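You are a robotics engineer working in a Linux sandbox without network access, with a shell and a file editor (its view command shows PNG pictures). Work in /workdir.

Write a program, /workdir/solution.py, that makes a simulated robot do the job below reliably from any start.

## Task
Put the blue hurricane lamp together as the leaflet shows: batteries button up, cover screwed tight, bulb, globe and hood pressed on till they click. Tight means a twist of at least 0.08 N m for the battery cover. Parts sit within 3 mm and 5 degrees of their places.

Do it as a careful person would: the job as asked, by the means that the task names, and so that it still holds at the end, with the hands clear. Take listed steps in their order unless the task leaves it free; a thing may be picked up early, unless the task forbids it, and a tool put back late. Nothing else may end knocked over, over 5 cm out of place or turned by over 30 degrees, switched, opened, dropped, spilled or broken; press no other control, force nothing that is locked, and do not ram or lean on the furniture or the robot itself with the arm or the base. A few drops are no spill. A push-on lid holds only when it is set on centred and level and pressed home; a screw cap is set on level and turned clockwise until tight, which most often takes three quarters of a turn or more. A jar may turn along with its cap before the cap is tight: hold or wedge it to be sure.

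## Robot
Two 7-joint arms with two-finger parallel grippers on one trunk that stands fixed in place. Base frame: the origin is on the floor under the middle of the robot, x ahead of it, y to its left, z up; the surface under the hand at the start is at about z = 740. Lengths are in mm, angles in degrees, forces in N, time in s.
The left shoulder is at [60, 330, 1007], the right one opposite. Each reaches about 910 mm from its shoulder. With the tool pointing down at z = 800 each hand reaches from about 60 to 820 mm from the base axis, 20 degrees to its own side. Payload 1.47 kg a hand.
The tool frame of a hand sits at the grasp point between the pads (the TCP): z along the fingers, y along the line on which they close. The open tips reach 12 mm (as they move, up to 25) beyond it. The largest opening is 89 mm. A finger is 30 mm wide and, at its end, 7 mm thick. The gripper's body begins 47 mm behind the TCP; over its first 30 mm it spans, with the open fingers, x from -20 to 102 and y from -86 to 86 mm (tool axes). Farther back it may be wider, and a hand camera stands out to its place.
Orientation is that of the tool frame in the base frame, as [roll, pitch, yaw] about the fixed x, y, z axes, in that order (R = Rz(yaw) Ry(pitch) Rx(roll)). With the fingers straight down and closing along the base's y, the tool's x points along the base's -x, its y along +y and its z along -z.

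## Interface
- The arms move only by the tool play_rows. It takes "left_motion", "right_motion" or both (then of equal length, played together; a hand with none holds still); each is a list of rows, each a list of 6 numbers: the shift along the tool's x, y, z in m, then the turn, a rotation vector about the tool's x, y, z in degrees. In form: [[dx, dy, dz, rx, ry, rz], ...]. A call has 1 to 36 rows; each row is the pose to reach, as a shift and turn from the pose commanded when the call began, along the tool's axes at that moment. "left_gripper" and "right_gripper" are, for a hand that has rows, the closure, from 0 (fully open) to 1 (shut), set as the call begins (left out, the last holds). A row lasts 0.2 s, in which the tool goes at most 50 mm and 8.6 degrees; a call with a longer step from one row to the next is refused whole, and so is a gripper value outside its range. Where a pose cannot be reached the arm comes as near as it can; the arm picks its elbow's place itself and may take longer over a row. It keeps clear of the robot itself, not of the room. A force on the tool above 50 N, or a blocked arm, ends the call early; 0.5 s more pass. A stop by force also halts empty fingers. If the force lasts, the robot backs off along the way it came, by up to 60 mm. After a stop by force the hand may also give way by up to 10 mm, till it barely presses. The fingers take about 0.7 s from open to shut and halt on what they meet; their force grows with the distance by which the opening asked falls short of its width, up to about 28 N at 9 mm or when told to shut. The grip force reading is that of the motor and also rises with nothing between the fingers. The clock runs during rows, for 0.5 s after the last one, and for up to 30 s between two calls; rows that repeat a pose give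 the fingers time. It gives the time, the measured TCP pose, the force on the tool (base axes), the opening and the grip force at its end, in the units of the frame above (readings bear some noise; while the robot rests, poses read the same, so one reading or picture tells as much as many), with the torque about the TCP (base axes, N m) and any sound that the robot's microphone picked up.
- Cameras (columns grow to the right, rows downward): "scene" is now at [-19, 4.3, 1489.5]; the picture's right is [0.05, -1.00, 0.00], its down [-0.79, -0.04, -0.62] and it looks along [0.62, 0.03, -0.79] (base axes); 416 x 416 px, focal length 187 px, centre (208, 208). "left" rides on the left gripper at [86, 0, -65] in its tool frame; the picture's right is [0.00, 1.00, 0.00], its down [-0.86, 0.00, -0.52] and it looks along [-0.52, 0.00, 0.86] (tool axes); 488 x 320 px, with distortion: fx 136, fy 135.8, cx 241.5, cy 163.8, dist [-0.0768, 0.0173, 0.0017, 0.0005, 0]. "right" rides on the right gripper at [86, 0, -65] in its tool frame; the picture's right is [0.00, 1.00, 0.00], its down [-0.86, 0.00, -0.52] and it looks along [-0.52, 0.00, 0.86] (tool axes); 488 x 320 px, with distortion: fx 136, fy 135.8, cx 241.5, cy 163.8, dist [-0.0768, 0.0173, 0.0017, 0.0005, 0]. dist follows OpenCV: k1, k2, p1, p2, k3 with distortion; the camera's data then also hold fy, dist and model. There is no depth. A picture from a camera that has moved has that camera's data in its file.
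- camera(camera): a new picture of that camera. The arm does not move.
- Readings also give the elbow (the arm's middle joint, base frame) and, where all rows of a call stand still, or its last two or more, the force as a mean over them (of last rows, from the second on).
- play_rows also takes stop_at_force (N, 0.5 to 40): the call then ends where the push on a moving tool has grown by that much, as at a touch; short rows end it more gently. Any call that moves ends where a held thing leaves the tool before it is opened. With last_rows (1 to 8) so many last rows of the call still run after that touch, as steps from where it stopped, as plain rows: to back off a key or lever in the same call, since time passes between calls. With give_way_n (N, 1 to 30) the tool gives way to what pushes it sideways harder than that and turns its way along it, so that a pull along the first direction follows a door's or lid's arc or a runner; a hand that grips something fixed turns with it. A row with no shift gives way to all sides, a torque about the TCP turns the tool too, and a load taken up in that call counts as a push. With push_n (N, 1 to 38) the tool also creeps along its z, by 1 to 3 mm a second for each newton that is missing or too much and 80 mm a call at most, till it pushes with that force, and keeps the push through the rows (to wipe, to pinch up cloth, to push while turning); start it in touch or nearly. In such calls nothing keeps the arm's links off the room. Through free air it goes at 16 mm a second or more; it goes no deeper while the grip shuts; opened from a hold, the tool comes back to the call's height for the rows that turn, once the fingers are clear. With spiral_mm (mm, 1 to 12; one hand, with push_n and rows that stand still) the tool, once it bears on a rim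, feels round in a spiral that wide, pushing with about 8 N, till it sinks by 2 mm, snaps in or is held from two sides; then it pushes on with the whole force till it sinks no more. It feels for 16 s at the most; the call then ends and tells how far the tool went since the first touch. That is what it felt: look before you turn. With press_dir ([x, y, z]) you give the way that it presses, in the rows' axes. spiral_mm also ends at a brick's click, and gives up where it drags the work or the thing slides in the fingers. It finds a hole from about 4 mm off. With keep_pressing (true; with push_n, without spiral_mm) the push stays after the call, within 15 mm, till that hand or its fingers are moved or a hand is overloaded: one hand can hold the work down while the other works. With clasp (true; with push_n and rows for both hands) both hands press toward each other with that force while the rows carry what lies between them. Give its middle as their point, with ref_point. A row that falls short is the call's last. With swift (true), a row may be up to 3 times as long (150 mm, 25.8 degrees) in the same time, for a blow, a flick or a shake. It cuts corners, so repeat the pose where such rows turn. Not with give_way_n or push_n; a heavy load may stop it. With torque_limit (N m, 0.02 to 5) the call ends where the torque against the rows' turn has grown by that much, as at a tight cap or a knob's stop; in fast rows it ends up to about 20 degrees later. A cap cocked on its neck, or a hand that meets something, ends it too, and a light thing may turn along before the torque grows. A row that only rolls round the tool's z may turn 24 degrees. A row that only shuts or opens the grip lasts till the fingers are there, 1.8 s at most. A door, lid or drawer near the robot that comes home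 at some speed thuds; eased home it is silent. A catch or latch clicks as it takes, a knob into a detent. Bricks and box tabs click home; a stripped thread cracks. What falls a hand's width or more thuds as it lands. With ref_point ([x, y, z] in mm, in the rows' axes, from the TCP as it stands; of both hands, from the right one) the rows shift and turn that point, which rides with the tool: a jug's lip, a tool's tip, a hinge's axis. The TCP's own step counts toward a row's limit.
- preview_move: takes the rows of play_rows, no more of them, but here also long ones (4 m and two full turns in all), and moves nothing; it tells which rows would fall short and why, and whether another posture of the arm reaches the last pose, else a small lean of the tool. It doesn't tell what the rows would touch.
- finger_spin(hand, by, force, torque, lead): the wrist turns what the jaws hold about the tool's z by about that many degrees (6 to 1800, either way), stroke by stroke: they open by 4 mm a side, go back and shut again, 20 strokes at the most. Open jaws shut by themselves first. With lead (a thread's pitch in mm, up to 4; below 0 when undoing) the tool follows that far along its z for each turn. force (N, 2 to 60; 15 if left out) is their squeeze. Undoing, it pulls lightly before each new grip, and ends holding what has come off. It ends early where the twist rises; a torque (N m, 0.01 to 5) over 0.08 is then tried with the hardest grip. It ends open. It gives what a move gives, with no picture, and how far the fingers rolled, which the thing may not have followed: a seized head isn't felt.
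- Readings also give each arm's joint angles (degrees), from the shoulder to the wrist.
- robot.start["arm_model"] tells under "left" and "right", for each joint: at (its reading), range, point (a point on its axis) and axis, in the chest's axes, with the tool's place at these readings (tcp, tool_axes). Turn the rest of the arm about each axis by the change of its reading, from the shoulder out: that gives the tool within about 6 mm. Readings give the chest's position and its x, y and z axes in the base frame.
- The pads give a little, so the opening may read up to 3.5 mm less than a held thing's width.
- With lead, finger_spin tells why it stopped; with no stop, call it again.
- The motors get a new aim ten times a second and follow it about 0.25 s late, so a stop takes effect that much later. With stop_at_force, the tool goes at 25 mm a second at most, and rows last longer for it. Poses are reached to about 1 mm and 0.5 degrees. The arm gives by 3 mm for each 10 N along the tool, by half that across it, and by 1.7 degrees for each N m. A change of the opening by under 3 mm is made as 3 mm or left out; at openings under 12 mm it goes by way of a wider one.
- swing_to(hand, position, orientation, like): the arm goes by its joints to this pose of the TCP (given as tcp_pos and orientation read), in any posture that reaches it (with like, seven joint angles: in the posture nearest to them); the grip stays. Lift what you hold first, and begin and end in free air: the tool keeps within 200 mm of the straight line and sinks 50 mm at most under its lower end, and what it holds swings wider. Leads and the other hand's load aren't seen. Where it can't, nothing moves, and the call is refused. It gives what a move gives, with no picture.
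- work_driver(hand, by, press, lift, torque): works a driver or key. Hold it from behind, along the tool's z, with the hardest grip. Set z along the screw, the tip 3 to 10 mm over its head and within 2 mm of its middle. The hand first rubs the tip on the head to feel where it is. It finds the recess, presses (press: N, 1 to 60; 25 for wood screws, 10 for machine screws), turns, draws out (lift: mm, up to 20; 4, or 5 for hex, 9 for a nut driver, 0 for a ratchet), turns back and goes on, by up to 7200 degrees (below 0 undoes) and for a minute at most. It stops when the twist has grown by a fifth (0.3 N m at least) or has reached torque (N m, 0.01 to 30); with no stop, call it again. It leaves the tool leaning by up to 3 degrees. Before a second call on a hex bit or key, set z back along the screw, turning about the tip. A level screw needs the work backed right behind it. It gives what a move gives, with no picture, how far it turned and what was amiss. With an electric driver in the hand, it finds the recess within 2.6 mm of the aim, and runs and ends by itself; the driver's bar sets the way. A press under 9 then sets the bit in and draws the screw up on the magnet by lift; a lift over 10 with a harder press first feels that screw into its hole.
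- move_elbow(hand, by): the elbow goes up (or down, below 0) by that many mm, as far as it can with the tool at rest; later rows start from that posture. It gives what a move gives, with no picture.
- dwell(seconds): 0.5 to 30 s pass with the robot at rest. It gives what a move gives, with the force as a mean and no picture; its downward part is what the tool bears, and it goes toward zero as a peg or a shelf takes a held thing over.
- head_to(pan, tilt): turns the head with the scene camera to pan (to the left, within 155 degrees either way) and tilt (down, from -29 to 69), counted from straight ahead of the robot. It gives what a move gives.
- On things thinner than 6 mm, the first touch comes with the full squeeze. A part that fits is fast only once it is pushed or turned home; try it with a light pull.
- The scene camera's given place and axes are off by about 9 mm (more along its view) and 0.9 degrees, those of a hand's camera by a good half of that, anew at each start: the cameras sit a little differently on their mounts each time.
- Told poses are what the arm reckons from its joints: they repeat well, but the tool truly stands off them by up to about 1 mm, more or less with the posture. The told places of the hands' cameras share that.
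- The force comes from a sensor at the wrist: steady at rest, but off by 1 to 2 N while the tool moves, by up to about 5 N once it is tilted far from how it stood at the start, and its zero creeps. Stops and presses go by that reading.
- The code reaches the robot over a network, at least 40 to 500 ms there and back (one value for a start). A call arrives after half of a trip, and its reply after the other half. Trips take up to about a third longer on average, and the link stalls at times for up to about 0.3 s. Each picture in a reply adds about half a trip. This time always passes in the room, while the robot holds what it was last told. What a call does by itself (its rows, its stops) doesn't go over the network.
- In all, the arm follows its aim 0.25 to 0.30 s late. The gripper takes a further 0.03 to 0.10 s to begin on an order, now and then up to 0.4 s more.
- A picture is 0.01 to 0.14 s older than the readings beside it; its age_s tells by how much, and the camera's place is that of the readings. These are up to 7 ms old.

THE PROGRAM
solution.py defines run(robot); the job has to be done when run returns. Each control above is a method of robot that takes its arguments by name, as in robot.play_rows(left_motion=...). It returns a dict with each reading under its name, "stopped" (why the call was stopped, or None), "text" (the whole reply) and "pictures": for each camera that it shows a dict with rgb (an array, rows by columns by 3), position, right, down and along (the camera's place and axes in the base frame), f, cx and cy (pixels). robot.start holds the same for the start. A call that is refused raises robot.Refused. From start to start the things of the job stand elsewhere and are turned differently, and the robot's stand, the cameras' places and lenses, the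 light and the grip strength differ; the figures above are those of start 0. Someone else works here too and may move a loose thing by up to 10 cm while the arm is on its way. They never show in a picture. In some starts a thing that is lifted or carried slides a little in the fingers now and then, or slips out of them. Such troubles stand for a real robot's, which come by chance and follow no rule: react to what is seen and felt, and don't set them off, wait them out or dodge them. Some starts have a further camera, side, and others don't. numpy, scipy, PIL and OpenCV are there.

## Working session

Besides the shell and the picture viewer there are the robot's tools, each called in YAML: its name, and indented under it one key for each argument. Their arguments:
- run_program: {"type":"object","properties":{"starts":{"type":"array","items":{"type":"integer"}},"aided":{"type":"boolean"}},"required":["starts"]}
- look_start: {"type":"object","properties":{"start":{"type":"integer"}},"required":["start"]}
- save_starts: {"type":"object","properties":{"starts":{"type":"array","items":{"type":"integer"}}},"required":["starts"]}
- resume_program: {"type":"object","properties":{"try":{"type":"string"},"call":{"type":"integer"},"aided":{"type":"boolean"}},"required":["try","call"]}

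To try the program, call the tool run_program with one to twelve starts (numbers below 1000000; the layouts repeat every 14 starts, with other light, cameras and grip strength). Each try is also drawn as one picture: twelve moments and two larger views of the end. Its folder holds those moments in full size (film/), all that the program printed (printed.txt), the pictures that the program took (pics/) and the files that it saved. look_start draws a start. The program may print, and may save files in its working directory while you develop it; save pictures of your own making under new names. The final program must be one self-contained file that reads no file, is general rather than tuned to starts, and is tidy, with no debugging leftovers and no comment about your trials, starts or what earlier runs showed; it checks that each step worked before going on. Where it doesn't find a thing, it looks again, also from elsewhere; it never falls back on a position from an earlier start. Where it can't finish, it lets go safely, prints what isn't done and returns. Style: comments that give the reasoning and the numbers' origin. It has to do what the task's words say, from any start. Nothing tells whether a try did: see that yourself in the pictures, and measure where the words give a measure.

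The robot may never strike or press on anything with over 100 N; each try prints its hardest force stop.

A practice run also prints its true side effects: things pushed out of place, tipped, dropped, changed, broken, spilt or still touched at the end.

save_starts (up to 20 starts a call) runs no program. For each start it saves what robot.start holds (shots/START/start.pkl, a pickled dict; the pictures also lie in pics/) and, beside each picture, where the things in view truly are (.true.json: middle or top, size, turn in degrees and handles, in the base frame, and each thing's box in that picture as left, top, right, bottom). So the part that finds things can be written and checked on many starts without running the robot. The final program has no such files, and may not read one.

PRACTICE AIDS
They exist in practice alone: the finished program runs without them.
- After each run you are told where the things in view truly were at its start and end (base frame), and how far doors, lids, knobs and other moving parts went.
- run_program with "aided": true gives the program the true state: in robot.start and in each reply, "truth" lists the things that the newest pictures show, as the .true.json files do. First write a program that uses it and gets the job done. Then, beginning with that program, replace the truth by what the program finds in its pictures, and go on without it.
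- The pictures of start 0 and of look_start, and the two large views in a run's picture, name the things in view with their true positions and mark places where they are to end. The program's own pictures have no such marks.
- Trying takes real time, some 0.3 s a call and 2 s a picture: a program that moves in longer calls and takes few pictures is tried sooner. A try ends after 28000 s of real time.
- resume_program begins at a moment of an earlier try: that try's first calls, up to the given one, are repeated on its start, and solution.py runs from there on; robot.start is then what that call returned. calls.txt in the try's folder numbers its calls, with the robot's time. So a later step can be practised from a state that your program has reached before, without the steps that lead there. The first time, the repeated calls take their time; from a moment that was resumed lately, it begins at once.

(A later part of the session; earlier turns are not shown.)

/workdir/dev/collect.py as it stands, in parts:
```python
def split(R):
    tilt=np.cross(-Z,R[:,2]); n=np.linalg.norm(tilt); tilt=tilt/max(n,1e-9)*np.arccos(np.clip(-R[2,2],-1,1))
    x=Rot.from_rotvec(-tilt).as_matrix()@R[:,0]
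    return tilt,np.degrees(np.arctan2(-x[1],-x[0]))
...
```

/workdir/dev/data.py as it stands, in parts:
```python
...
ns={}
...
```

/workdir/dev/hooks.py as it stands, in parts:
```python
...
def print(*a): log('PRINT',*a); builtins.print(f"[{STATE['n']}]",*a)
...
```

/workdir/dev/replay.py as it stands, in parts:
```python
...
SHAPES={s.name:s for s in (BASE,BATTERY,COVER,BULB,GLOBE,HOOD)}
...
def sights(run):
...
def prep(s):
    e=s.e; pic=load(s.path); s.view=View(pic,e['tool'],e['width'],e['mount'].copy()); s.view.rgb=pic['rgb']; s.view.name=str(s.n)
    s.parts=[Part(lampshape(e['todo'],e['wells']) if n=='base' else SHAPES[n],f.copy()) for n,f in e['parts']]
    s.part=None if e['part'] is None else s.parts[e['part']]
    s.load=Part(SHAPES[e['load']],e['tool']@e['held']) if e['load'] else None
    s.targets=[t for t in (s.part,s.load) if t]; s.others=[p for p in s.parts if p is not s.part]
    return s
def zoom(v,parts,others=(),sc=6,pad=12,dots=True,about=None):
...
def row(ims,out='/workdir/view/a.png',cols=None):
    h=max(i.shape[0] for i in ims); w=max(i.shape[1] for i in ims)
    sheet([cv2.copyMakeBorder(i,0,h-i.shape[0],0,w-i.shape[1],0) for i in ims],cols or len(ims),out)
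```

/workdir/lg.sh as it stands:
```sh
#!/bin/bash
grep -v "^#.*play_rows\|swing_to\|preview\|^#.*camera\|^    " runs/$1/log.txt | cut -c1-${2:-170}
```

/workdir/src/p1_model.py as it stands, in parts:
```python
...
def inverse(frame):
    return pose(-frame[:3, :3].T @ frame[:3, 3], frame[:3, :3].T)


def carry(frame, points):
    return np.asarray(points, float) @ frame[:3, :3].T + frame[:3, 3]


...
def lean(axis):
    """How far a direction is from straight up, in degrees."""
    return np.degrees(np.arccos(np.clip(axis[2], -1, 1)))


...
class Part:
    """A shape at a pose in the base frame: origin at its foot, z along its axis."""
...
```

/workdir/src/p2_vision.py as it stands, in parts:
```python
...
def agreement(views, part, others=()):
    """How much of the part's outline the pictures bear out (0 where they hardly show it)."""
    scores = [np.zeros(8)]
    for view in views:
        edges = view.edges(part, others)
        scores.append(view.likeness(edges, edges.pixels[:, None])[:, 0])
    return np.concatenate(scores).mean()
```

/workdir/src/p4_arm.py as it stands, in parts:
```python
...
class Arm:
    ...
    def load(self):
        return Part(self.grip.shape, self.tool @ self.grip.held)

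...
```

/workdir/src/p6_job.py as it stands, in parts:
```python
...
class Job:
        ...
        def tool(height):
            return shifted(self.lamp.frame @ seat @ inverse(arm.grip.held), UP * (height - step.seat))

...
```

run_program:
  starts: [7,8,9,10,11,12,13]
  aided: true

```text
start 7: the program crashed; ended at 326 s after 162 calls; force stops 0; side effects: lamp bulb is still touched; picture: runs/030_start7/film.png
truly, at the start (base frame, mm): lamp base middle [392.0, 124.0, 760.0], turned 100.0 degrees; yellow battery middle [667.0, 170.0, 770.0], turned -51.0 degrees; yellow battery middle [596.0, 53.0, 770.0], turned 1.0 degrees; yellow battery middle [390.0, 244.0, 770.0], turned 104.0 degrees; battery cover middle [458.0, -24.0, 773.0], turned -145.0 degrees; lamp bulb middle [715.0, -160.0, 751.0], turned -41.0 degrees; lamp globe middle [662.0, 326.0, 769.0], turned -165.0 degrees; lamp hood middle [622.0, -57.0, 763.0], turned 25.0 degrees; driftwood stick middle [590.0, 505.0, 747.0], turned 1.0 degrees; bulb holder middle [680.0, 40.0, 748.0], turned -90.0 degrees
truly, at the end (base frame, mm): lamp base middle [390.0, 123.0, 760.0], turned 85.0 degrees; yellow battery middle [402.0, 141.0, 777.0], turned -159.0 degrees; yellow battery middle [400.0, 104.0, 777.0], turned -21.0 degrees; yellow battery middle [368.0, 125.0, 777.0], turned 40.0 degrees; battery cover middle [390.0, 123.0, 803.0], turned -141.0 degrees; lamp bulb middle [390.0, 123.0, 851.0], turned -67.0 degrees; lamp globe middle [662.0, 326.0, 769.0], turned -165.0 degrees; lamp hood middle [622.0, -57.0, 763.0], turned 25.0 degrees; bulb holder middle [680.0, 40.0, 748.0], turned -90.0 degrees; driftwood stick middle [590.0, 505.0, 747.0], turned 1.0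 degrees; driftwood stick middle [600.0, 565.0, 747.0], turned -2.0 degrees; driftwood stick middle [620.0, 625.0, 747.0], turned -2.0 degrees
162 calls, clock 326.0, real 244s
Traceback (most recent call last):
  File "solution.py", line 1414, in run
    try: _run(robot)
         ~~~~^^^^^^^
  File "solution.py", line 1310, in run
    job.advance()
    ~~~~~~~~~~~^^
  File "solution.py", line 1401, in advance
    _advance(self)
    ~~~~~~~~^^^^^^
  File "solution.py", line 1282, in advance
    self.put_on(arm, step, put.frame)
    ~~~~~~~~~~~^^^^^^^^^^^^^^^^^^^^^^
  File "solution.py", line 1254, in put_on
    if fasten(arm, step, free):
       ~~~~~~^^^^^^^^^^^^^^^^^
  File "solution.py", line 1395, in g
    g0=self.gap(arm,step); r=f(self,arm,step,*a); log(f"FASTEN {step.shape.name} gap {g0:.1f} -> {self.gap(arm,step) if arm.grip else 0:.1f} {r}"); return r
                             ~^^^^^^^^^^^^^^^^^^
  File "solution.py", line 1242, in press_on
    for options in [{}, {"spiral_mm": 5}, {}][gap > 7.5:]:
                   ~~~~~~~~~~~~~~~~~~~~~~~~~~^^^^^^^^^^^^
TypeError: slice indices must be integers or None or have an __index__ method

start 8: the program crashed; ended at 439 s after 208 calls; force stops 0; side effects: lamp bulb is still touched; picture: runs/030_start8/film.png
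truly, at the start (base frame, mm): lamp base middle [562.0, 77.0, 760.0], turned -18.0 degrees; yellow battery middle [408.0, 273.0, 770.0], turned 144.0 degrees; yellow battery middle [598.0, 328.0, 770.0], turned 155.0 degrees; yellow battery middle [614.0, 202.0, 770.0], turned 41.0 degrees; battery cover middle [430.0, -75.0, 773.0], turned -37.0 degrees; lamp bulb middle [762.0, -113.0, 751.0], turned -31.0 degrees; lamp globe middle [415.0, 155.0, 769.0], turned 134.0 degrees; lamp hood middle [622.0, -88.0, 763.0], turned 2.0 degrees; driftwood stick middle [590.0, 505.0, 747.0], turned 1.0 degrees; driftwood stick middle [600.0, 565.0, 747.0], turned -2.0 degrees; bulb holder middle [680.0, 40.0, 748.0], turned -90.0 degrees; leaflet middle [844.0, 185.0, 873.0], turned -89.0 degrees; driftwood stick middle [620.0, 625.0, 747.0], turned -2.0 degrees
truly, at the end (base frame, mm): lamp base middle [561.0, 81.0, 760.0], turned -31.0 degrees; yellow battery middle [571.0, 62.0, 777.0], turned 83.0 degrees; yellow battery middle [539.0, 82.0, 777.0], turned 154.0 degrees; yellow battery middle [573.0, 100.0, 777.0], turned -19.0 degrees; battery cover middle [561.0, 81.0, 803.0], turned -21.0 degrees; lamp bulb middle [561.0, 82.0, 851.0], turned -133.0 degrees; lamp globe middle [415.0, 155.0, 769.0], turned 134.0 degrees; lamp hood middle [622.0, -88.0, 763.0], turned 2.0 degrees; bulb holder middle [680.0, 40.0, 748.0], turned -90.0 degrees; leaflet middle [844.0, 185.0, 873.0], turned -89.0 degrees; driftwood stick middle [590.0, 505.0, 747.0], turned 1.0 degrees; driftwood stick middle [600.0, 565.0, 747.0], turned -2.0 degrees; driftwood stick middle [620.0, 625.0, 747.0], turned -2.0 degrees
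[62] Setback: the left hand has missed the battery.
208 calls, clock 439.0, real 319s
Traceback (most recent call last):
  File "solution.py", line 1414, in run
    try: _run(robot)
         ~~~~^^^^^^^
  File "solution.py", line 1310, in run
    job.advance()
    ~~~~~~~~~~~^^
  File "solution.py", line 1401, in advance
    _advance(self)
    ~~~~~~~~^^^^^^
  File "solution.py", line 1282, in advance
    self.put_on(arm, step, put.frame)
    ~~~~~~~~~~~^^^^^^^^^^^^^^^^^^^^^^
  File "solution.py", line 1254, in put_on
    if fasten(arm, step, free):
       ~~~~~~^^^^^^^^^^^^^^^^^
  File "solution.py", line 1395, in g
    g0=self.gap(arm,step); r=f(self,arm,step,*a); log(f"FASTEN {step.shape.name} gap {g0:.1f} -> {self.gap(arm,step) if arm.grip else 0:.1f} {r}"); return r
                             ~^^^^^^^^^^^^^^^^^^
  File "solution.py", line 1242, in press_on
    for options in [{}, {"spiral_mm": 5}, {}][gap > 7.5:]:
                   ~~~~~~~~~~~~~~~~~~~~~~~~~~^^^^^^^^^^^^
TypeError: slice indices must be integers or None or have an __index__ method

start 9: the program crashed; ended at 633 s after 294 calls; force stops 0; side effects: lamp bulb is still touched; picture: runs/030_start9/film.png
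truly, at the start (base frame, mm): lamp base middle [557.0, 128.0, 760.0], turned 35.0 degrees; yellow battery middle [387.0, 139.0, 770.0], turned 5.0 degrees; yellow battery middle [578.0, 260.0, 770.0], turned 104.0 degrees; yellow battery middle [466.0, 317.0, 770.0], turned -146.0 degrees; battery cover middle [409.0, -51.0, 773.0], turned -26.0 degrees; lamp bulb middle [546.0, -48.0, 751.0], turned -9.0 degrees; lamp globe middle [727.0, 249.0, 769.0], turned -27.0 degrees; lamp hood middle [719.0, -89.0, 763.0], turned 179.0 degrees; bulb holder middle [680.0, 40.0, 748.0], turned -90.0 degrees; driftwood stick middle [590.0, 505.0, 747.0], turned 1.0 degrees
truly, at the end (base frame, mm): lamp base middle [556.0, 131.0, 760.0], turned 20.0 degrees; battery cover middle [556.0, 131.0, 803.0], turned 48.0 degrees; lamp bulb middle [556.0, 127.0, 862.0], turned 82.0 degrees; lamp hood middle [719.0, -89.0, 763.0], turned 179.0 degrees; bulb holder middle [680.0, 40.0, 748.0], turned -90.0 degrees; leaflet middle [889.0, 100.0, 873.0], turned -90.0 degrees; driftwood stick middle [590.0, 505.0, 747.0], turned 1.0 degrees; driftwood stick middle [600.0, 565.0, 747.0], turned -2.0 degrees
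[65] Setback: the battery has slipped out of the left hand.
[174] Setback: the cover has slipped out of the left hand.
[213] Setback: the cover is no longer where it was.
294 calls, clock 632.8, real 437s
Traceback (most recent call last):
  File "solution.py", line 1414, in run
    try: _run(robot)
         ~~~~^^^^^^^
  File "solution.py", line 1310, in run
    job.advance()
    ~~~~~~~~~~~^^
  File "solution.py", line 1401, in advance
    _advance(self)
    ~~~~~~~~^^^^^^
  File "solution.py", line 1282, in advance
    self.put_on(arm, step, put.frame)
    ~~~~~~~~~~~^^^^^^^^^^^^^^^^^^^^^^
  File "solution.py", line 1254, in put_on
    if fasten(arm, step, free):
       ~~~~~~^^^^^^^^^^^^^^^^^
  File "solution.py", line 1395, in g
    g0=self.gap(arm,step); r=f(self,arm,step,*a); log(f"FASTEN {step.shape.name} gap {g0:.1f} -> {self.gap(arm,step) if arm.grip else 0:.1f} {r}"); return r
                             ~^^^^^^^^^^^^^^^^^^
  File "solution.py", line 1242, in press_on
    for options in [{}, {"spiral_mm": 5}, {}][gap > 7.5:]:
                   ~~~~~~~~~~~~~~~~~~~~~~~~~~^^^^^^^^^^^^
TypeError: slice indices must be integers or None or have an __index__ method

start 10: the program crashed; ended at 412 s after 184 calls; force stops 0; side effects: lamp bulb is still touched; picture: runs/030_start10/film.png
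truly, at the start (base frame, mm): lamp base middle [580.0, 66.0, 760.0], turned 83.0 degrees; yellow battery middle [453.0, 61.0, 770.0], turned 54.0 degrees; yellow battery middle [473.0, 208.0, 770.0], turned 161.0 degrees; yellow battery middle [557.0, 217.0, 770.0], turned 2.0 degrees; battery cover middle [441.0, -100.0, 773.0], turned -134.0 degrees; lamp bulb middle [689.0, -47.0, 751.0], turned -81.0 degrees; lamp globe middle [676.0, 239.0, 782.0], turned -28.0 degrees; lamp hood middle [637.0, -135.0, 763.0], turned -27.0 degrees; bulb holder middle [680.0, 40.0, 748.0], turned -90.0 degrees; driftwood stick middle [590.0, 505.0, 747.0], turned 1.0 degrees
truly, at the end (base frame, mm): lamp base middle [581.0, 69.0, 760.0], turned 69.0 degrees; yellow battery middle [584.0, 47.0, 777.0], turned 2.0 degrees; yellow battery middle [598.0, 83.0, 777.0], turned -146.0 degrees; yellow battery middle [561.0, 77.0, 777.0], turned 62.0 degrees; battery cover middle [581.0, 69.0, 803.0], turned -129.0 degrees; lamp bulb middle [580.0, 70.0, 862.0], turned 70.0 degrees; lamp globe middle [676.0, 239.0, 782.0], turned -28.0 degrees; lamp hood middle [637.0, -135.0, 763.0], turned -27.0 degrees; bulb holder middle [680.0, 40.0, 748.0], turned -90.0 degrees; leaflet middle [880.0, 98.0, 873.0], turned -91.0 degrees; driftwood stick middle [590.0, 505.0, 747.0], turned 1.0 degrees
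[35] Setback: the battery is no longer where it was.
184 calls, clock 411.6, real 298s
Traceback (most recent call last):
  File "solution.py", line 1414, in run
    try: _run(robot)
         ~~~~^^^^^^^
  File "solution.py", line 1310, in run
    job.advance()
    ~~~~~~~~~~~^^
  File "solution.py", line 1401, in advance
    _advance(self)
    ~~~~~~~~^^^^^^
  File "solution.py", line 1282, in advance
    self.put_on(arm, step, put.frame)
    ~~~~~~~~~~~^^^^^^^^^^^^^^^^^^^^^^
  File "solution.py", line 1254, in put_on
    if fasten(arm, step, free):
       ~~~~~~^^^^^^^^^^^^^^^^^
  File "solution.py", line 1395, in g
    g0=self.gap(arm,step); r=f(self,arm,step,*a); log(f"FASTEN {step.shape.name} gap {g0:.1f} -> {self.gap(arm,step) if arm.grip else 0:.1f} {r}"); return r
                             ~^^^^^^^^^^^^^^^^^^
  File "solution.py", line 1242, in press_on
    for options in [{}, {"spiral_mm": 5}, {}][gap > 7.5:]:
                   ~~~~~~~~~~~~~~~~~~~~~~~~~~^^^^^^^^^^^^
TypeError: slice indices must be integers or None or have an __index__ method

start 11: the program ran to its end; ended at 952 s after 477 calls; force stops 0; side effects: none; picture: runs/030_start11/film.png
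truly, at the start (base frame, mm): lamp base middle [509.0, 51.0, 760.0], turned -25.0 degrees; yellow battery middle [717.0, 118.0, 770.0], turned 12.0 degrees; yellow battery middle [543.0, 248.0, 770.0], turned 82.0 degrees; yellow battery middle [642.0, 116.0, 770.0], turned -155.0 degrees; battery cover middle [491.0, -123.0, 773.0], turned 51.0 degrees; lamp bulb middle [785.0, 118.0, 751.0], turned -138.0 degrees; lamp globe middle [647.0, 270.0, 769.0], turned 35.0 degrees; lamp hood middle [701.0, -89.0, 763.0], turned 33.0 degrees; bulb holder middle [730.0, 40.0, 748.0], turned -90.0 degrees
truly, at the end (base frame, mm): lamp base middle [503.0, 54.0, 760.0], turned -48.0 degrees; yellow battery middle [519.0, 68.0, 777.0], turned -110.0 degrees; yellow battery middle [507.0, 33.0, 777.0], turned 19.0 degrees; yellow battery middle [482.0, 60.0, 777.0], turned -158.0 degrees; battery cover middle [503.0, 54.0, 803.0], turned 37.0 degrees; lamp bulb middle [471.0, -89.0, 751.0], turned -135.0 degrees; lamp globe middle [647.0, 270.0, 769.0], turned 35.0 degrees; lamp hood middle [701.0, -89.0, 763.0], turned 33.0 degrees; driftwood stick middle [640.0, 505.0, 747.0], turned 1.0 degrees; driftwood stick middle [650.0, 565.0, 747.0], turned -2.0 degrees
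[144] Setback: there is no place to set the bulb down.
[190] Setback: there is no place to set the bulb down.
[236] Setback: there is no place to set the bulb down.
[282] Setback: there is no place to set the bulb down.
[328] Setback: there is no place to set the bulb down.
[374] Setback: there is no place to set the bulb down.
[420] Setback: there is no place to set the bulb down.
[477] Not done: bulb, globe, hood
477 calls, clock 952.4, real 629s

start 12: the program crashed; ended at 330 s after 146 calls; force stops 0; side effects: lamp bulb is still touched; picture: runs/030_start12/film.png
truly, at the start (base frame, mm): lamp base middle [536.0, 85.0, 760.0], turned 109.0 degrees; yellow battery middle [565.0, 371.0, 770.0], turned 157.0 degrees; yellow battery middle [485.0, 270.0, 770.0], turned -41.0 degrees; yellow battery middle [583.0, 240.0, 770.0], turned -102.0 degrees; battery cover middle [565.0, -103.0, 773.0], turned 64.0 degrees; lamp bulb middle [742.0, 36.0, 751.0], turned -49.0 degrees; lamp globe middle [703.0, 250.0, 769.0], turned -33.0 degrees; lamp hood middle [707.0, -86.0, 763.0], turned 49.0 degrees; driftwood stick middle [590.0, 505.0, 747.0], turned 1.0 degrees; driftwood stick middle [600.0, 565.0, 747.0], turned -2.0 degrees; driftwood stick middle [620.0, 625.0, 747.0], turned -2.0 degrees
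truly, at the end (base frame, mm): lamp base middle [535.0, 86.0, 760.0], turned 94.0 degrees; yellow battery middle [548.0, 68.0, 777.0], turned 101.0 degrees; yellow battery middle [545.0, 105.0, 777.0], turned -127.0 degrees; yellow battery middle [514.0, 84.0, 777.0], turned -82.0 degrees; battery cover middle [535.0, 86.0, 803.0], turned 40.0 degrees; lamp bulb middle [534.0, 83.0, 862.0], turned -94.0 degrees; lamp globe middle [703.0, 250.0, 769.0], turned -33.0 degrees; lamp hood middle [707.0, -86.0, 763.0], turned 49.0 degrees; bulb holder middle [680.0, 40.0, 748.0], turned -90.0 degrees; leaflet middle [889.0, 100.0, 873.0], turned -90.0 degrees; driftwood stick middle [590.0, 505.0, 747.0], turned 1.0 degrees; driftwood stick middle [600.0, 565.0, 747.0], turned -2.0 degrees; driftwood stick middle [620.0, 625.0, 747.0], turned -2.0 degrees
146 calls, clock 330.0, real 246s
Traceback (most recent call last):
  File "solution.py", line 1414, in run
    try: _run(robot)
         ~~~~^^^^^^^
  File "solution.py", line 1310, in run
    job.advance()
    ~~~~~~~~~~~^^
  File "solution.py", line 1401, in advance
    _advance(self)
    ~~~~~~~~^^^^^^
  File "solution.py", line 1282, in advance
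    self.put_on(arm, step, put.frame)
    ~~~~~~~~~~~^^^^^^^^^^^^^^^^^^^^^^
  File "solution.py", line 1254, in put_on
    if fasten(arm, step, free):
       ~~~~~~^^^^^^^^^^^^^^^^^
  File "solution.py", line 1395, in g
    g0=self.gap(arm,step); r=f(self,arm,step,*a); log(f"FASTEN {step.shape.name} gap {g0:.1f} -> {self.gap(arm,step) if arm.grip else 0:.1f} {r}"); return r
                             ~^^^^^^^^^^^^^^^^^^
  File "solution.py", line 1242, in press_on
    for options in [{}, {"spiral_mm": 5}, {}][gap > 7.5:]:
                   ~~~~~~~~~~~~~~~~~~~~~~~~~~^^^^^^^^^^^^
TypeError: slice indices must be integers or None or have an __index__ method

start 13: the program crashed; ended at 339 s after 178 calls; force stops 0; side effects: lamp bulb is still touched; picture: runs/030_start13/film.png
truly, at the start (base frame, mm): lamp base middle [556.0, 117.0, 760.0], turned 12.0 degrees; yellow battery middle [397.0, 104.0, 770.0], turned 157.0 degrees; yellow battery middle [751.0, 33.0, 770.0], turned -25.0 degrees; yellow battery middle [559.0, 233.0, 770.0], turned -14.0 degrees; battery cover middle [468.0, -105.0, 773.0], turned 106.0 degrees; lamp bulb middle [671.0, 220.0, 751.0], turned -85.0 degrees; lamp globe middle [707.0, 304.0, 769.0], turned -128.0 degrees; lamp hood middle [668.0, -124.0, 763.0], turned -47.0 degrees; driftwood stick middle [590.0, 505.0, 747.0], turned 1.0 degrees; bulb holder middle [680.0, 40.0, 748.0], turned -90.0 degrees; driftwood stick middle [600.0, 565.0, 747.0], turned -2.0 degrees
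truly, at the end (base frame, mm): lamp base middle [555.0, 124.0, 760.0], turned -3.0 degrees; battery cover middle [555.0, 124.0, 803.0], turned 127.0 degrees; lamp bulb middle [554.0, 116.0, 862.0], turned 68.0 degrees; lamp globe middle [707.0, 304.0, 769.0], turned -128.0 degrees; lamp hood middle [668.0, -124.0, 763.0], turned -47.0 degrees; bulb holder middle [680.0, 40.0, 748.0], turned -90.0 degrees; leaflet middle [889.0, 100.0, 873.0], turned -90.0 degrees; driftwood stick middle [590.0, 505.0, 747.0], turned 1.0 degrees
178 calls, clock 338.9, real 254s
Traceback (most recent call last):
  File "solution.py", line 1414, in run
    try: _run(robot)
         ~~~~^^^^^^^
  File "solution.py", line 1310, in run
    job.advance()
    ~~~~~~~~~~~^^
  File "solution.py", line 1401, in advance
    _advance(self)
    ~~~~~~~~^^^^^^
  File "solution.py", line 1282, in advance
    self.put_on(arm, step, put.frame)
    ~~~~~~~~~~~^^^^^^^^^^^^^^^^^^^^^^
  File "solution.py", line 1254, in put_on
    if fasten(arm, step, free):
       ~~~~~~^^^^^^^^^^^^^^^^^
  File "solution.py", line 1395, in g
    g0=self.gap(arm,step); r=f(self,arm,step,*a); log(f"FASTEN {step.shape.name} gap {g0:.1f} -> {self.gap(arm,step) if arm.grip else 0:.1f} {r}"); return r
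                             ~^^^^^^^^^^^^^^^^^^
  File "solution.py", line 1242, in press_on
    for options in [{}, {"spiral_mm": 5}, {}][gap > 7.5:]:
                   ~~~~~~~~~~~~~~~~~~~~~~~~~~^^^^^^^^^^^^
TypeError: slice indices must be integers or None or have an __index__ method
```

```bash
cd /workdir && for r in 7 8 9 10 12 13; do echo == $r; ./lg.sh 030_start$r 190 | grep -A7 "CHOOSE bulb" | grep -v "^  File\|Traceback" | sed 's/mount.*//'; done; echo; ./lg.sh 030_start11 190 | grep -A7 "CHOOSE bulb" | head -30
```

```text
== 7
CHOOSE bulb right grip 0 cost 0.6+1.2 pick [ 701.5 -172.3  771.6] tw 28 put [406.8 111.5 867. ] tw -76 0.2s
  sight bulb moved [-0.1  1.3  0. ] -1.0 agree 0.72 err [-0.1 -0.9  0.2] at [715, -160, 751] y-41 tilt 88/88 
  held bulb moved [ 0.3 -0.  -0.5] [ 0.1 -1.1 -0.1] agree 0.64 err [-0.3 -0.7  1. ] at [715, -160, 791] y-34 tilt 87/87 TRUEHELD [ 1.2 -0.4 26.8]
  sight base moved [-1.8 -4.6  0. ] -0.8 agree 0.82 err [ 0.6 -2.7  0. ] at [390, 123, 760] y85 tilt 0/0 
  held bulb moved [ 0.7  0.2 -0.1] [-0.1 -0.   0.1] agree 0.36 err [ 1.6 -1.9 -0.6] at [391, 126, 921] y-50 tilt 1/0 TRUEHELD [-0.1 -0.2 26.8]
  sight base moved [-0.8  0.2 -0. ] -16.1 agree 0.70 err [-0.2 -2.4  0. ] at [390, 123, 760] y85 tilt 0/0 
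  held bulb moved [ 0.3 -0.1 -1.3] [ 0.1  0.  -0.1] agree 0.37 err [ 2.3 -3.  -0.3] at [389, 123, 873] y-51 tilt 1/0 TRUEHELD [-0.4 -0.5 26.7]
== 8
CHOOSE bulb right grip 19 cost 1.7+2.2 pick [ 762.  -121.1  770.5] tw 63 put [382.7  14.2 770.5] tw -88 3.8s
  sight bulb moved [-0.8 -0.2  0. ] 0.7 agree 0.74 err [ 1.2 -0.1  0.2] at [762, -113, 751] y-31 tilt 88/88 
  held bulb moved [ 0.3 -0.4 -0.2] [-0.4 -0.4  1.1] agree 0.65 err [ 0.2 -0.1  0.8] at [763, -113, 791] y-53 tilt 87/88 TRUEHELD [ 0.6 -0.2 21.7]
  held bulb moved [ 0.9 -0.1 -0.6] [-0.2 -1.5  0.4] agree 0.65 err [-0.2 -0.5  0.8] at [392, 12, 827] y-157 tilt 87/90 TRUEHELD [ 1.1 -0.4 21.7]
CHOOSE bulb right grip 1 cost 0.6+1.0 pick [404.5   1.8 771.6] tw -58 put [552.7  60.4 867. ] tw 30 0.1s
  sight bulb moved [-1.3 -4.3  0. ] -1.9 agree 0.68 err [ 0.2 -0.8  0.2] at [388, 6, 751] y-125 tilt 88/88 
  held bulb moved [-2.3  0.   0.8] [ 0.  -1.1  0. ] agree 0.38 err [-1.7  1.   0.5] at [389, 5, 791] y-126 tilt 87/89 TRUEHELD [-0.8  0.  26.8]
  sight base moved [-2.2  4.5  0. ] 0.0 agree 0.76 err [-0.6  0.9  0. ] at [561, 81, 760] y-31 tilt 0/0 
  held bulb moved [ 1.5  0.1 -0.3] [0.  0.4 0. ] agree 0.62 err [0.  0.3 0.5] at [563, 77, 921] y-133 tilt 1/0 TRUEHELD [-1.8  0.4 27.4]
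  sight base moved [ 0.2 -0.1  0. ] 0.1 agree 0.83 err [-0.4  0.8  0. ] at [561, 81, 760] y-31 tilt 0/0 
  held bulb moved [-0.8  0.1  0.3] [0.  0.2 0. ] agree 0.58 err [-0.4 -0.3 -0.2] at [561, 82, 873] y-133 tilt 1/0 TRUEHELD [-1.7  0.1 27.6]
== 9
CHOOSE bulb left grip 0 cost 0.6+1.1 pick [543.9 -31.2 771.6] tw -61 put [563.8 148.7 867. ] tw 73 0.1s
  sight bulb moved [ 0.2 -0.5  0. ] 0.3 agree 0.70 err [-0.7 -0.4  0.2] at [546, -48, 751] y-9 tilt 88/88 
  held bulb moved [-0.8  0.   0.3] [ 0. -3. -0.] agree 0.63 err [ 0.  -0.3  1. ] at [545, -48, 791] y-12 tilt 88/85 TRUEHELD [-0.   0.1 26.3]
  sight base moved [-0.4  2.7 -0. ] 1.8 agree 0.84 err [1.8 1.5 0. ] at [556, 131, 760] y20 tilt 0/0 
  held bulb moved [-0.2  0.  -3.7] [ 0.1  0.5 -0.1] agree 0.27 err [ 1.3  3.9 -0.9] at [558, 128, 925] y82 tilt 2/1 TRUEHELD [-3.1  0.1 24.5]
  sight base moved [-0.2 -1.1 -0. ] -2.1 agree 0.55 err [1.6 0.3 0. ] at [556, 131, 760] y20 tilt 0/0 
  held bulb moved [-3.3  0.1 -2.6] [-0.1 -2.7  0.1] agree 0.27 err [1.8 4.4 1.3] at [556, 129, 876] y84 tilt 1/3 TRUEHELD [-4.4 -0.5 23.1]
== 10
CHOOSE bulb left grip 0 cost 2.7+1.2 pick [672.9 -45.9 771.6] tw 35 put [585.1  83.9 867. ] tw 80 0.2s
  sight bulb moved [-0.9 -3.6  0. ] -3.4 agree 0.72 err [-0.1 -1.9  0.2] at [689, -47, 751] y-81 tilt 88/88 
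  held bulb moved [ 1.2  0.  -1.5] [ 0.1 -1.5 -0.1] agree 0.67 err [-0.5 -0.3  2. ] at [690, -49, 791] y-63 tilt 87/86 TRUEHELD [ 1.5 -0.3 26.3]
  sight base moved [-0.3  4.2  0. ] 2.0 agree 0.86 err [-1.7  0.1  0. ] at [581, 69, 760] y69 tilt 0/0 
  held bulb moved [ 0.5 -0.1  2.6] [ 0.1 -4.7 -0.1] agree 0.35 err [ 0.6  1.7 -1.6] at [579, 64, 921] y68 tilt 2/5 TRUEHELD [ 1.8 -0.  25.8]
  sight base moved [ 0.4 -0.2 -0. ] -0.9 agree 0.79 err [-1.2 -0.1  0. ] at [581, 69, 760] y69 tilt 0/0 
  held bulb moved [-1.9 -0.1  0.3] [ 0.1  2.  -0.1] agree 0.34 err [-0.5 -0.8 -0.3] at [579, 67, 874] y71 tilt 5/2 TRUEHELD [ 2.2  0.3 25.6]
== 12
CHOOSE bulb right grip 0 cost 6.8+1.4 pick [728.2  28.  771.6] tw -4 put [542.8  67.  867. ] tw -92 0.2s
  sight bulb moved [-2.   1.9  0. ] 2.0 agree 0.70 err [-0.2  0.2  0.2] at [742, 36, 751] y-49 tilt 88/88 
  held bulb moved [ 0.2  0.2 -1. ] [-0.3 -1.5  0.4] agree 0.69 err [-0.9 -0.1  1.1] at [742, 36, 791] y-50 tilt 87/87 TRUEHELD [ 1.3  0.3 26.3]
  sight base moved [-1.8 -0.5  0. ] -4.2 agree 0.80 err [-0.7 -0.9  0. ] at [535, 86, 760] y94 tilt 0/0 
  held bulb moved [0.  0.1 2.2] [-0.1  2.2  0.1] agree 0.38 err [ 0.2  0.6 -1.6] at [535, 89, 921] y-81 tilt 1/3 TRUEHELD [-0.1  0.5 26.4]
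  sight base moved [-0.2  0.8  0. ] -8.9 agree 0.76 err [-0.8 -0.1  0. ] at [535, 86, 760] y94 tilt 0/0 
  held bulb moved [-1.3  0.1  0.7] [-0.1  0.2  0.1] agree 0.38 err [-0.2  2.6 -0.8] at [534, 84, 874] y-85 tilt 2/0 TRUEHELD [ 0.5  0.6 26.1]
== 13
CHOOSE bulb left grip 0 cost 1.6+1.2 pick [656.  223.8 771.6] tw 0 put [546.6 100.7 867. ] tw -75 0.2s
  sight bulb moved [-0.8 -2.6 -0. ] -0.8 agree 0.70 err [ 0.8 -1.3  0.2] at [671, 220, 751] y-85 tilt 88/88 
  held bulb moved [ 1.5 -0.2 -0.6] [ 0.3 -1.2 -0.3] agree 0.65 err [ 0.2 -0.4  1.8] at [672, 219, 791] y-72 tilt 87/87 TRUEHELD [ 1.2 -0.3 26.7]
  sight base moved [ 0.8  6.6 -0. ] 1.3 agree 0.86 err [2.4 0.4 0. ] at [555, 124, 760] y-3 tilt 0/0 
  held bulb moved [ 2.1  0.  -1.7] [ 0.   2.1 -0. ] agree 0.29 err [ 1.1  2.6 -1.3] at [557, 117, 922] y69 tilt 2/2 TRUEHELD [ 1.2 -0.2 25.7]
  sight base moved [-0.6 -1.2 -0. ] -2.0 agree 0.60 err [ 1.8 -0.8  0. ] at [555, 124, 760] y-3 tilt 0/0 
  held bulb moved [ 0.7  0.1 -4.4] [-0.2 -3.   0.2] agree 0.28 err [2.  7.2 0.9] at [556, 122, 874] y71 tilt 2/3 TRUEHELD [ 1.6 -0.1 25.5]

CHOOSE bulb left grip 19 cost 1.0+1.9 pick [781.9 123.  770.5] tw -19 put [462.7 -85.8 770.5] tw 19 2.1s
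  sight bulb moved [-3.2 -0.3  0. ] -0.8 agree 0.67 err [ 0.6 -0.2  0.2] at [785, 118, 751] y-138 tilt 88/88 mount [  2.2  -5.7 -14. ]
  held bulb moved [ 1.   0.1 -1.9] [ 0.1 -1.  -0.3] agree 0.58 err [0.3 0.3 2. ] at [786, 117, 791] y-136 tilt 87/89 TRUEHELD [ 0.5  0.4 21.4]
PRINT Setback: there is no place to set the bulb down.
SURVEY 9s cpu [array([  2.2,  -5.7, -14. ,  -0.1,   0.1,   0. ]), array([ 2.9,  3.6,  0.2, -0.3, -0. ,  0. ])]
CHOOSE bulb left grip 19 cost 2.0+1.9 pick [782.2 123.1 770.5] tw -18 put [462.7 -85.8 770.5] tw 19 1.9s
  sight bulb moved [-2.9 -0.9  0. ] -0.1 agree 0.66 err [ 0.5 -0.3  0.2] at [786, 118, 751] y-137 tilt 88/88 mount [  2.2  -5.8 -13.4]
  held bulb moved [ 0.8  0.1 -1.1] [ 0.1 -0.4 -0.2] agree 0.58 err [0.3 0.3 0.9] at [786, 118, 791] y-134 tilt 87/89 TRUEHELD [ 0.9  0.4 20.9]
PRINT Setback: there is no place to set the bulb down.
SURVEY 7s cpu [array([  2.2,  -5.8, -13.4,  -0.1,   0.1,   0. ]), array([ 2.9,  3.6,  0.2, -0.3, -0. ,  0. ])]
CHOOSE bulb left grip 21 cost 1.8+2.6 pick [779.  125.9 770.6] tw -19 put [459.4 -83.9 770.6] tw 22 1.6s
  sight bulb moved [-2.9 -1.   0. ] 0.4 agree 0.64 err [ 0.7 -0.2  0.2] at [786, 119, 751] y-136 tilt 88/88 mount [  2.2  -5.7 -12.7]
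  held bulb moved [ 1.7 -0.  -2.1] [-0.1 -1.1  0.1] agree 0.61 err [0.4 0.1 2.6] at [786, 118, 790] y-137 tilt 88/89 TRUEHELD [-4.5  0.3 22.5]
PRINT Setback: there is no place to set the bulb down.
SURVEY 7s cpu [array([  2.2,  -5.7, -12.7,  -0.1,   0.1,   0. ]), array([ 2.9,  3.6,  0.2, -0.3, -0. ,  0. ])]
CHOOSE bulb left grip 21 cost 0.8+2.8 pick [778.6 125.4 770.6] tw -19 put [457.8 -90.  770.6] tw 61 1.6s
  sight bulb moved [-2.9 -1.4  0. ] 1.4 agree 0.65 err [0.4 0.3 0.2] at [786, 118, 751] y-136 tilt 88/88 mount [  2.2  -5.6 -12.1]
  held bulb moved [ 2.5 -0.1 -2.1] [-0.1 -2.6  0.1] agree 0.62 err [ 0.1 -0.6  1.7] at [786, 119, 791] y-137 tilt 88/91 TRUEHELD [-3.5 -0.5 22.4]
PRINT Setback: there is no place to set the bulb down.
SURVEY 7s cpu [array([  2.2,  -5.6, -12.1,  -0.1,   0.1,   0. ]), array([ 2.9,  3.6,  0.2, -0.3, -0. ,  0. ])]
CHOOSE bulb left grip 21 cost 0.8+2.8 pick [778.3 124.9 770.6] tw -19 put [457.8 -90.  770.6] tw 61 1.6s
  sight bulb moved [-2.6 -1.4  0. ] 0.9 agree 0.65 err [ 0.3 -0.4  0.2] at [786, 118, 751] y-136 tilt 88/88 mount [  2.2  -5.5 -11.6]
  held bulb moved [ 1.7 -0.1 -1.8] [-0.1 -1.6  0.1] agree 0.61 err [ 0.1 -0.2  1.7] at [786, 118, 791] y-134 tilt 88/90 TRUEHELD [-3.9 -0.1 22.4]
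PRINT Setback: there is no place to set the bulb down.
SURVEY 6s cpu [array([  2.2,  -5.5, -11.6,  -0.1,   0.1,   0. ]), array([ 2.9,  3.6,  0.2, -0.3, -0. ,  0. ])]
CHOOSE bulb left grip 19 cost 2.0+1.9 pick [781.2 122.1 770.5] tw -15 put [462.7 -85.8 770.5] tw 19 1.5s
  sight bulb moved [-2.1 -0.2 -0. ] -1.3 agree 0.68 err [0.3 0.3 0.2] at [786, 117, 751] y-135 tilt 88/88 mount [  2.2  -5.5 -11.8]
  held bulb moved [ 0.4  0.  -0.9] [-0.  -0.5  0. ] agree 0.60 err [0.7 0.6 0.4] at [785, 117, 791] y-131 tilt 87/89 TRUEHELD [ 0.4  0.9 20.6]
PRINT Setback: there is no place to set the bulb down.
SURVEY 6s cpu [array([  2.2,  -5.5, -11.8,  -0.1,   0.1,   0. ]), array([ 2.9,  3.6,  0.2, -0.3, -0. ,  0. ])]
```

```bash
cd /workdir/dev && cat > t17.py <<'E'
from replay import *
ims=[]
for r in ('030_start13','030_start9','030_start12'):
    ss=sights(r); ns=[n for n,s in ss.items() if s.e['load']=='bulb'][:3]
    h=ss[ns[0]].e['held']
    for n in ns:
        s=prep(ss[n]); s.load.frame=s.tool@h
        im=zoom(s.view,[s.load],s.parts,sc=4,pad=22); ims.append(im); print(r,n,agreement([s.view],s.load,s.parts))
row(ims,cols=3)
E
python3 t17.py
```

```text
030_start13 168 0.614342552891129
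030_start13 171 0.28097925561163184
030_start13 174 0.2520363358949495
030_start9 284 0.645951064623525
030_start9 287 0.25435092707744456
030_start9 290 0.24471182340955017
030_start12 136 0.6634158388988398
030_start12 139 0.3595496041084827
030_start12 142 0.3345576148626375
```

View /workdir/view/a.png

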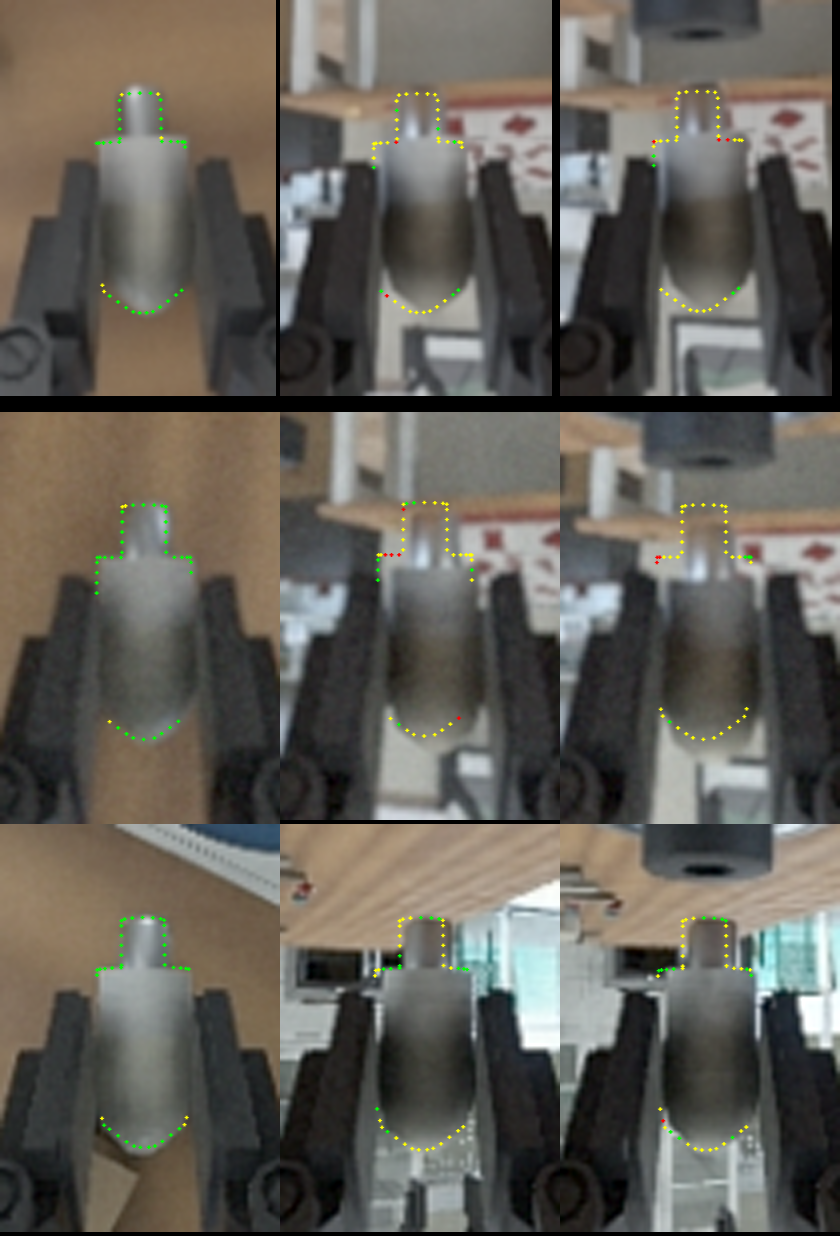

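```bash
cd /workdir/dev && cat > t18.py <<'E'
from replay import *
import os
for d in sorted(glob.glob('/workdir/runs/0[23]*')):
    if not os.path.exists(d+'/sights.pkl') or int(d.split('/')[-1][:3])<int(sys.argv[1]): continue
    first=None; out=[]
    for e in pickle.load(open(d+'/sights.pkl','rb')):
        if not e['load']: first=None; continue
        if not e.get('truth'): continue
        p=Part(SHAPES[e['load']],e['tool']@e['held'])
        c=[t for t in e['truth'] if e['load'] in t['name'] and 'holder' not in t['name'] and (e['load']!='battery' or 'yellow' in t['name'])]
        if not c: continue
        t=min(c,key=lambda t:np.linalg.norm(np.array(t['centre'])-p.middle)); h=carry(inverse(e['tool']),t['centre'])
        if first is None: first=carry(e['held'],[0,0,p.shape.height/2]); h0=e['held']
        dd=h-first; dt=t['tilt']-lean((e['tool']@h0)[:3,2])
        if np.hypot(dd[0],dd[2])>2.5 or abs(dt)>3: out.append(f"{e['n']} {e['load']} tool {dd.round(1)} world {(e['tool'][:3,:3]@dd).round(1)} dtilt {dt:.0f}")
    print(d.split('/')[-1],*out,sep='\n    ')
E
python3 t18.py 28
```

```text
028_start1
028_start2
028_start3
    115 cover tool [-2.9  0.4  0.5] world [-2.  -2.2 -0.5] dtilt 0
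    139 bulb tool [-2.6  2.  -1.3] world [-1.8 -3.1 -0.1] dtilt 2
    334 hood tool [-1.6  0.2  1. ] world [-1.5 -0.1 -1.1] dtilt -5
    337 hood tool [-1.7  0.5  1. ] world [-1.6 -0.4 -1.2] dtilt -5
    351 hood tool [-2.2  1.  -0. ] world [-2.4  0.2 -0.2] dtilt -5
    438 hood tool [-2.3  0.5 -0.6] world [-2.1 -1.1  0.5] dtilt -4
    441 hood tool [-1.2  0.1 -1.2] world [-1.3 -0.5  1.1] dtilt -4
    456 hood tool [-1.5 -0.2 -1.3] world [-0.2  1.6  1.1] dtilt -7
    668 hood tool [-0.1  0.3 -0.1] world [-0.3 -0.   0.1] dtilt -3
028_start4
028_start5
    46 battery tool [-3.   0.9 -0.1] world [-3.  -0.9  0.1] dtilt -1
    76 battery tool [-2.1  1.6 -1.5] world [-2.5 -1.   1.5] dtilt -0
    146 battery tool [-12.  -45.6  54.1] world [  0.2  47.6 -53.7] dtilt 89
028_start6
    64 battery tool [-1.8 -0.2 -1.8] world [-1.4  1.   1.8] dtilt 1
    67 battery tool [-2.2 -0.3 -1.6] world [-2.1 -0.5  1.6] dtilt 1
    70 battery tool [-2.1 -0.4 -1.7] world [-2.1 -0.4  1.7] dtilt -1
030_start10
    79 battery tool [ 2.6 -0.8 -0.6] world [ 1.5 -2.3  0.6] dtilt 1
    82 battery tool [ 2.6 -1.  -0.7] world [2.7 0.7 0.6] dtilt -1
    85 battery tool [ 3.2 -0.6 -1.4] world [3.3 0.3 1.4] dtilt -1
030_start11
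    86 battery tool [ 1.4 -0.4 -2.8] world [1.5 0.  2.7] dtilt -0
    123 cover tool [-2.6 -0.2 -0.6] world [-2.2 -1.5  0.6] dtilt 1
    469 bulb tool [-0.5 -0.6  0.2] world [ 0.1  0.6 -0.5] dtilt 4
030_start12
030_start13
030_start7
030_start8
030_start9
    257 cover tool [-3.1  0.7 -0.1] world [-2.2  2.3  0.1] dtilt -0
    260 cover tool [-2.9 -0.1  0.6] world [-2.4 -1.6 -0.6] dtilt 0
    287 bulb tool [-3.8  0.1 -1.9] world [-0.3 -1.2  4. ] dtilt -1
    290 bulb tool [-5.1 -0.5 -3.3] world [-0.7 -0.9  6. ] dtilt -2
```

```bash
cd /workdir && grep -B8 -A3 "missed the battery" runs/030_start8/log.txt | cut -c1-200; grep -B22 "cover is no longer" runs/030_start9/log.txt | grep -v "play_rows\|preview"| cut -c1-200; grep -B3 "has slipped" runs/030_start9/log.txt | cut -c1-80,120-250
```

```text
#56 113.7 l play_rows [1, 0.45945945945945943] at [ 380.5  480.  1089.7] F [-0.1  0.   0.1] w 48.0 j [ -21  -24   -4  120   -1   84 -113] el 1296 
#57 118.6 l play_rows [21] at [616.5 203.  842.9] F [0.1 0.1 0.1] w 48.0 j [  0  28  15 102  -9  51  19] el 1243 
#58 118.6 l camera [] at [616.5 203.  842.9] F [0.1 0.1 0.1] w 48.0 j [  0  28  15 102  -9  51  19] el 1243 
  sight battery moved [-0.8 -0.5 -0. ] -0.5 agree 0.75 err [-1.4  1.1 -0.2] at [614, 202, 770] y41 tilt 0/0 mount [ 3.3 -0.2 -2.3]
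#59 120.1 l play_rows [2] at [617.3 203.2 842.3] F [0.2 0.2 0.2] w 48.0 j [  0  28  15 101  -9  52  18] el 1242 
#60 122.5 l play_rows [8, 5] at [616.2 204.1 804.4] F [-0.1  0.   0.2] w 48.0 j [  0  31  15 104 -10  46  19] el 1231 
#61 123.8 l play_rows [1, 1.0] at [615.7 203.3 804.7] F [0.  0.  0.3] w 0.0 j [  0  31  15 104 -10  46  19] el 1232 
#62 125.1 l play_rows [1, 0.45945945945945943] at [615.8 203.3 804.7] F [0.  0.1 0.4] w 48.0 j [  0  31  15 104 -10  46  19] el 1232 
PRINT Setback: the left hand has missed the battery.
#63 130.2 l play_rows [22] at [ 380.1  478.5 1091.6] F [0.  0.2 0. ] w 48.0 j [ -23  -24   -1  120   -1   84 -114] el 1296 
#64 131.2 l swing_to [] at [ 380.3  479.8 1090.2] F [ 0.  -0.2  0.2] w 48.0 j [ -21  -24   -3  120   -1   84 -114] el 1296 
#65 132.5 l play_rows [1, 0.0] at [ 379.9  480.3 1090. ] F [0. 0. 0.] w 88.8 j [ -21  -24   -3  120   -1   84 -114] el 1296 
#201 396.4 r camera [] at [ 609.6   10.2 1060.2] F [-0.3  0.3 -0.1] w 88.7 j [  2  34  46  67 -26  78  13] el 1230 
#204 401.5 r camera [] at [ 510.4   90.  1059.3] F [0.3 0.  0.1] w 88.7 j [  4  43  66  62 -30  91 -65] el 1205 
#207 404.8 r camera [] at [ 559.4  -70.6 1059.3] F [-0.1  0.2 -0.4] w 88.7 j [ -17   44   74   66  -32  100 -110] el 1209 
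#209 413.6 r swing_to [] at [ 380.  -330.  1090.1] F [-0.1  0.  -0.3] w 88.7 j [  1 -30  -1 125   0  86 -89] el 1286 
SURVEY 10s cpu [array([ 3.8, -6.3, -0.8,  0.4, -0.6,  0.2]), array([ 5.8,  2.1,  0.5, -0.1,  0.1, -0.1])]
    base [557.5 128.2 773.3] tilt 0 head 8
    cover [401.1 -57.5 773. ] tilt 0 head 13
    hood [720.5 -89.5 763.5] tilt 0 head 115
    globe [729.2 249.7 769. ] tilt 90 head -107
    bulb [545.2 -48.1 751.2] tilt 88 head 94
CHOOSE cover left grip 0 cost 0.0+0.0 pick [401.1 -57.5 816.6] tw 19 put [557.5 128.2 846.6] tw 12 0.1s
#213 429.2 l camera [] at [399.8 -56.9 847.8] F [-0.1  0.  -0.1] w 48.0 j [  5  24  47 115 -23  50  35] el 1259 
  sight cover moved [-3.3 -2.2 -0. ] -0.1 agree 0.03 err [-46.2  40.4   0. ] at [444, -100, 773] y-37 tilt 0/0 mount [ 3.8 -6.3 -0.8]
PRINT Setback: the cover is no longer where it was.
  held battery moved [-0.5  0.1  0.2] [ 0.   0.2 -0. ] agree 0.75 err [ 1.1 -0.30 TRUEHELD [-5.7 -0.2 33.6]
  preview left 6 every row is in reach
#65 131.7 l play_rows [12] at [490.1 284.9 891.1] F [ 0.  -0.2 -0.3] w 0.0 j [-2opped in row 4 (left hand): the held thing left the tool; the commanded pose is now the measured one']
PRINT Setback: the battery has slipped out of the left hand.
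--
#172 341.7 l play_rows [7, 5] at [409.9 -53.4 816. ] F [-0.2 -0.3  0.5] w 48.0 j
#173 343.0 l play_rows [1, 1.0] at [409.  -53.3 816.1] F [ 0.2 -0.3  0.3] w 31.39 
#174 344.5 l play_rows [3] at [409.7 -53.2 856.5] F [-0.1 -0.4  0.3] w 0.0 j [  opped in row 3 (left hand): the held thing left the tool; the commanded pose is now the measured one']
PRINT Setback: the cover has slipped out of the left hand.
```

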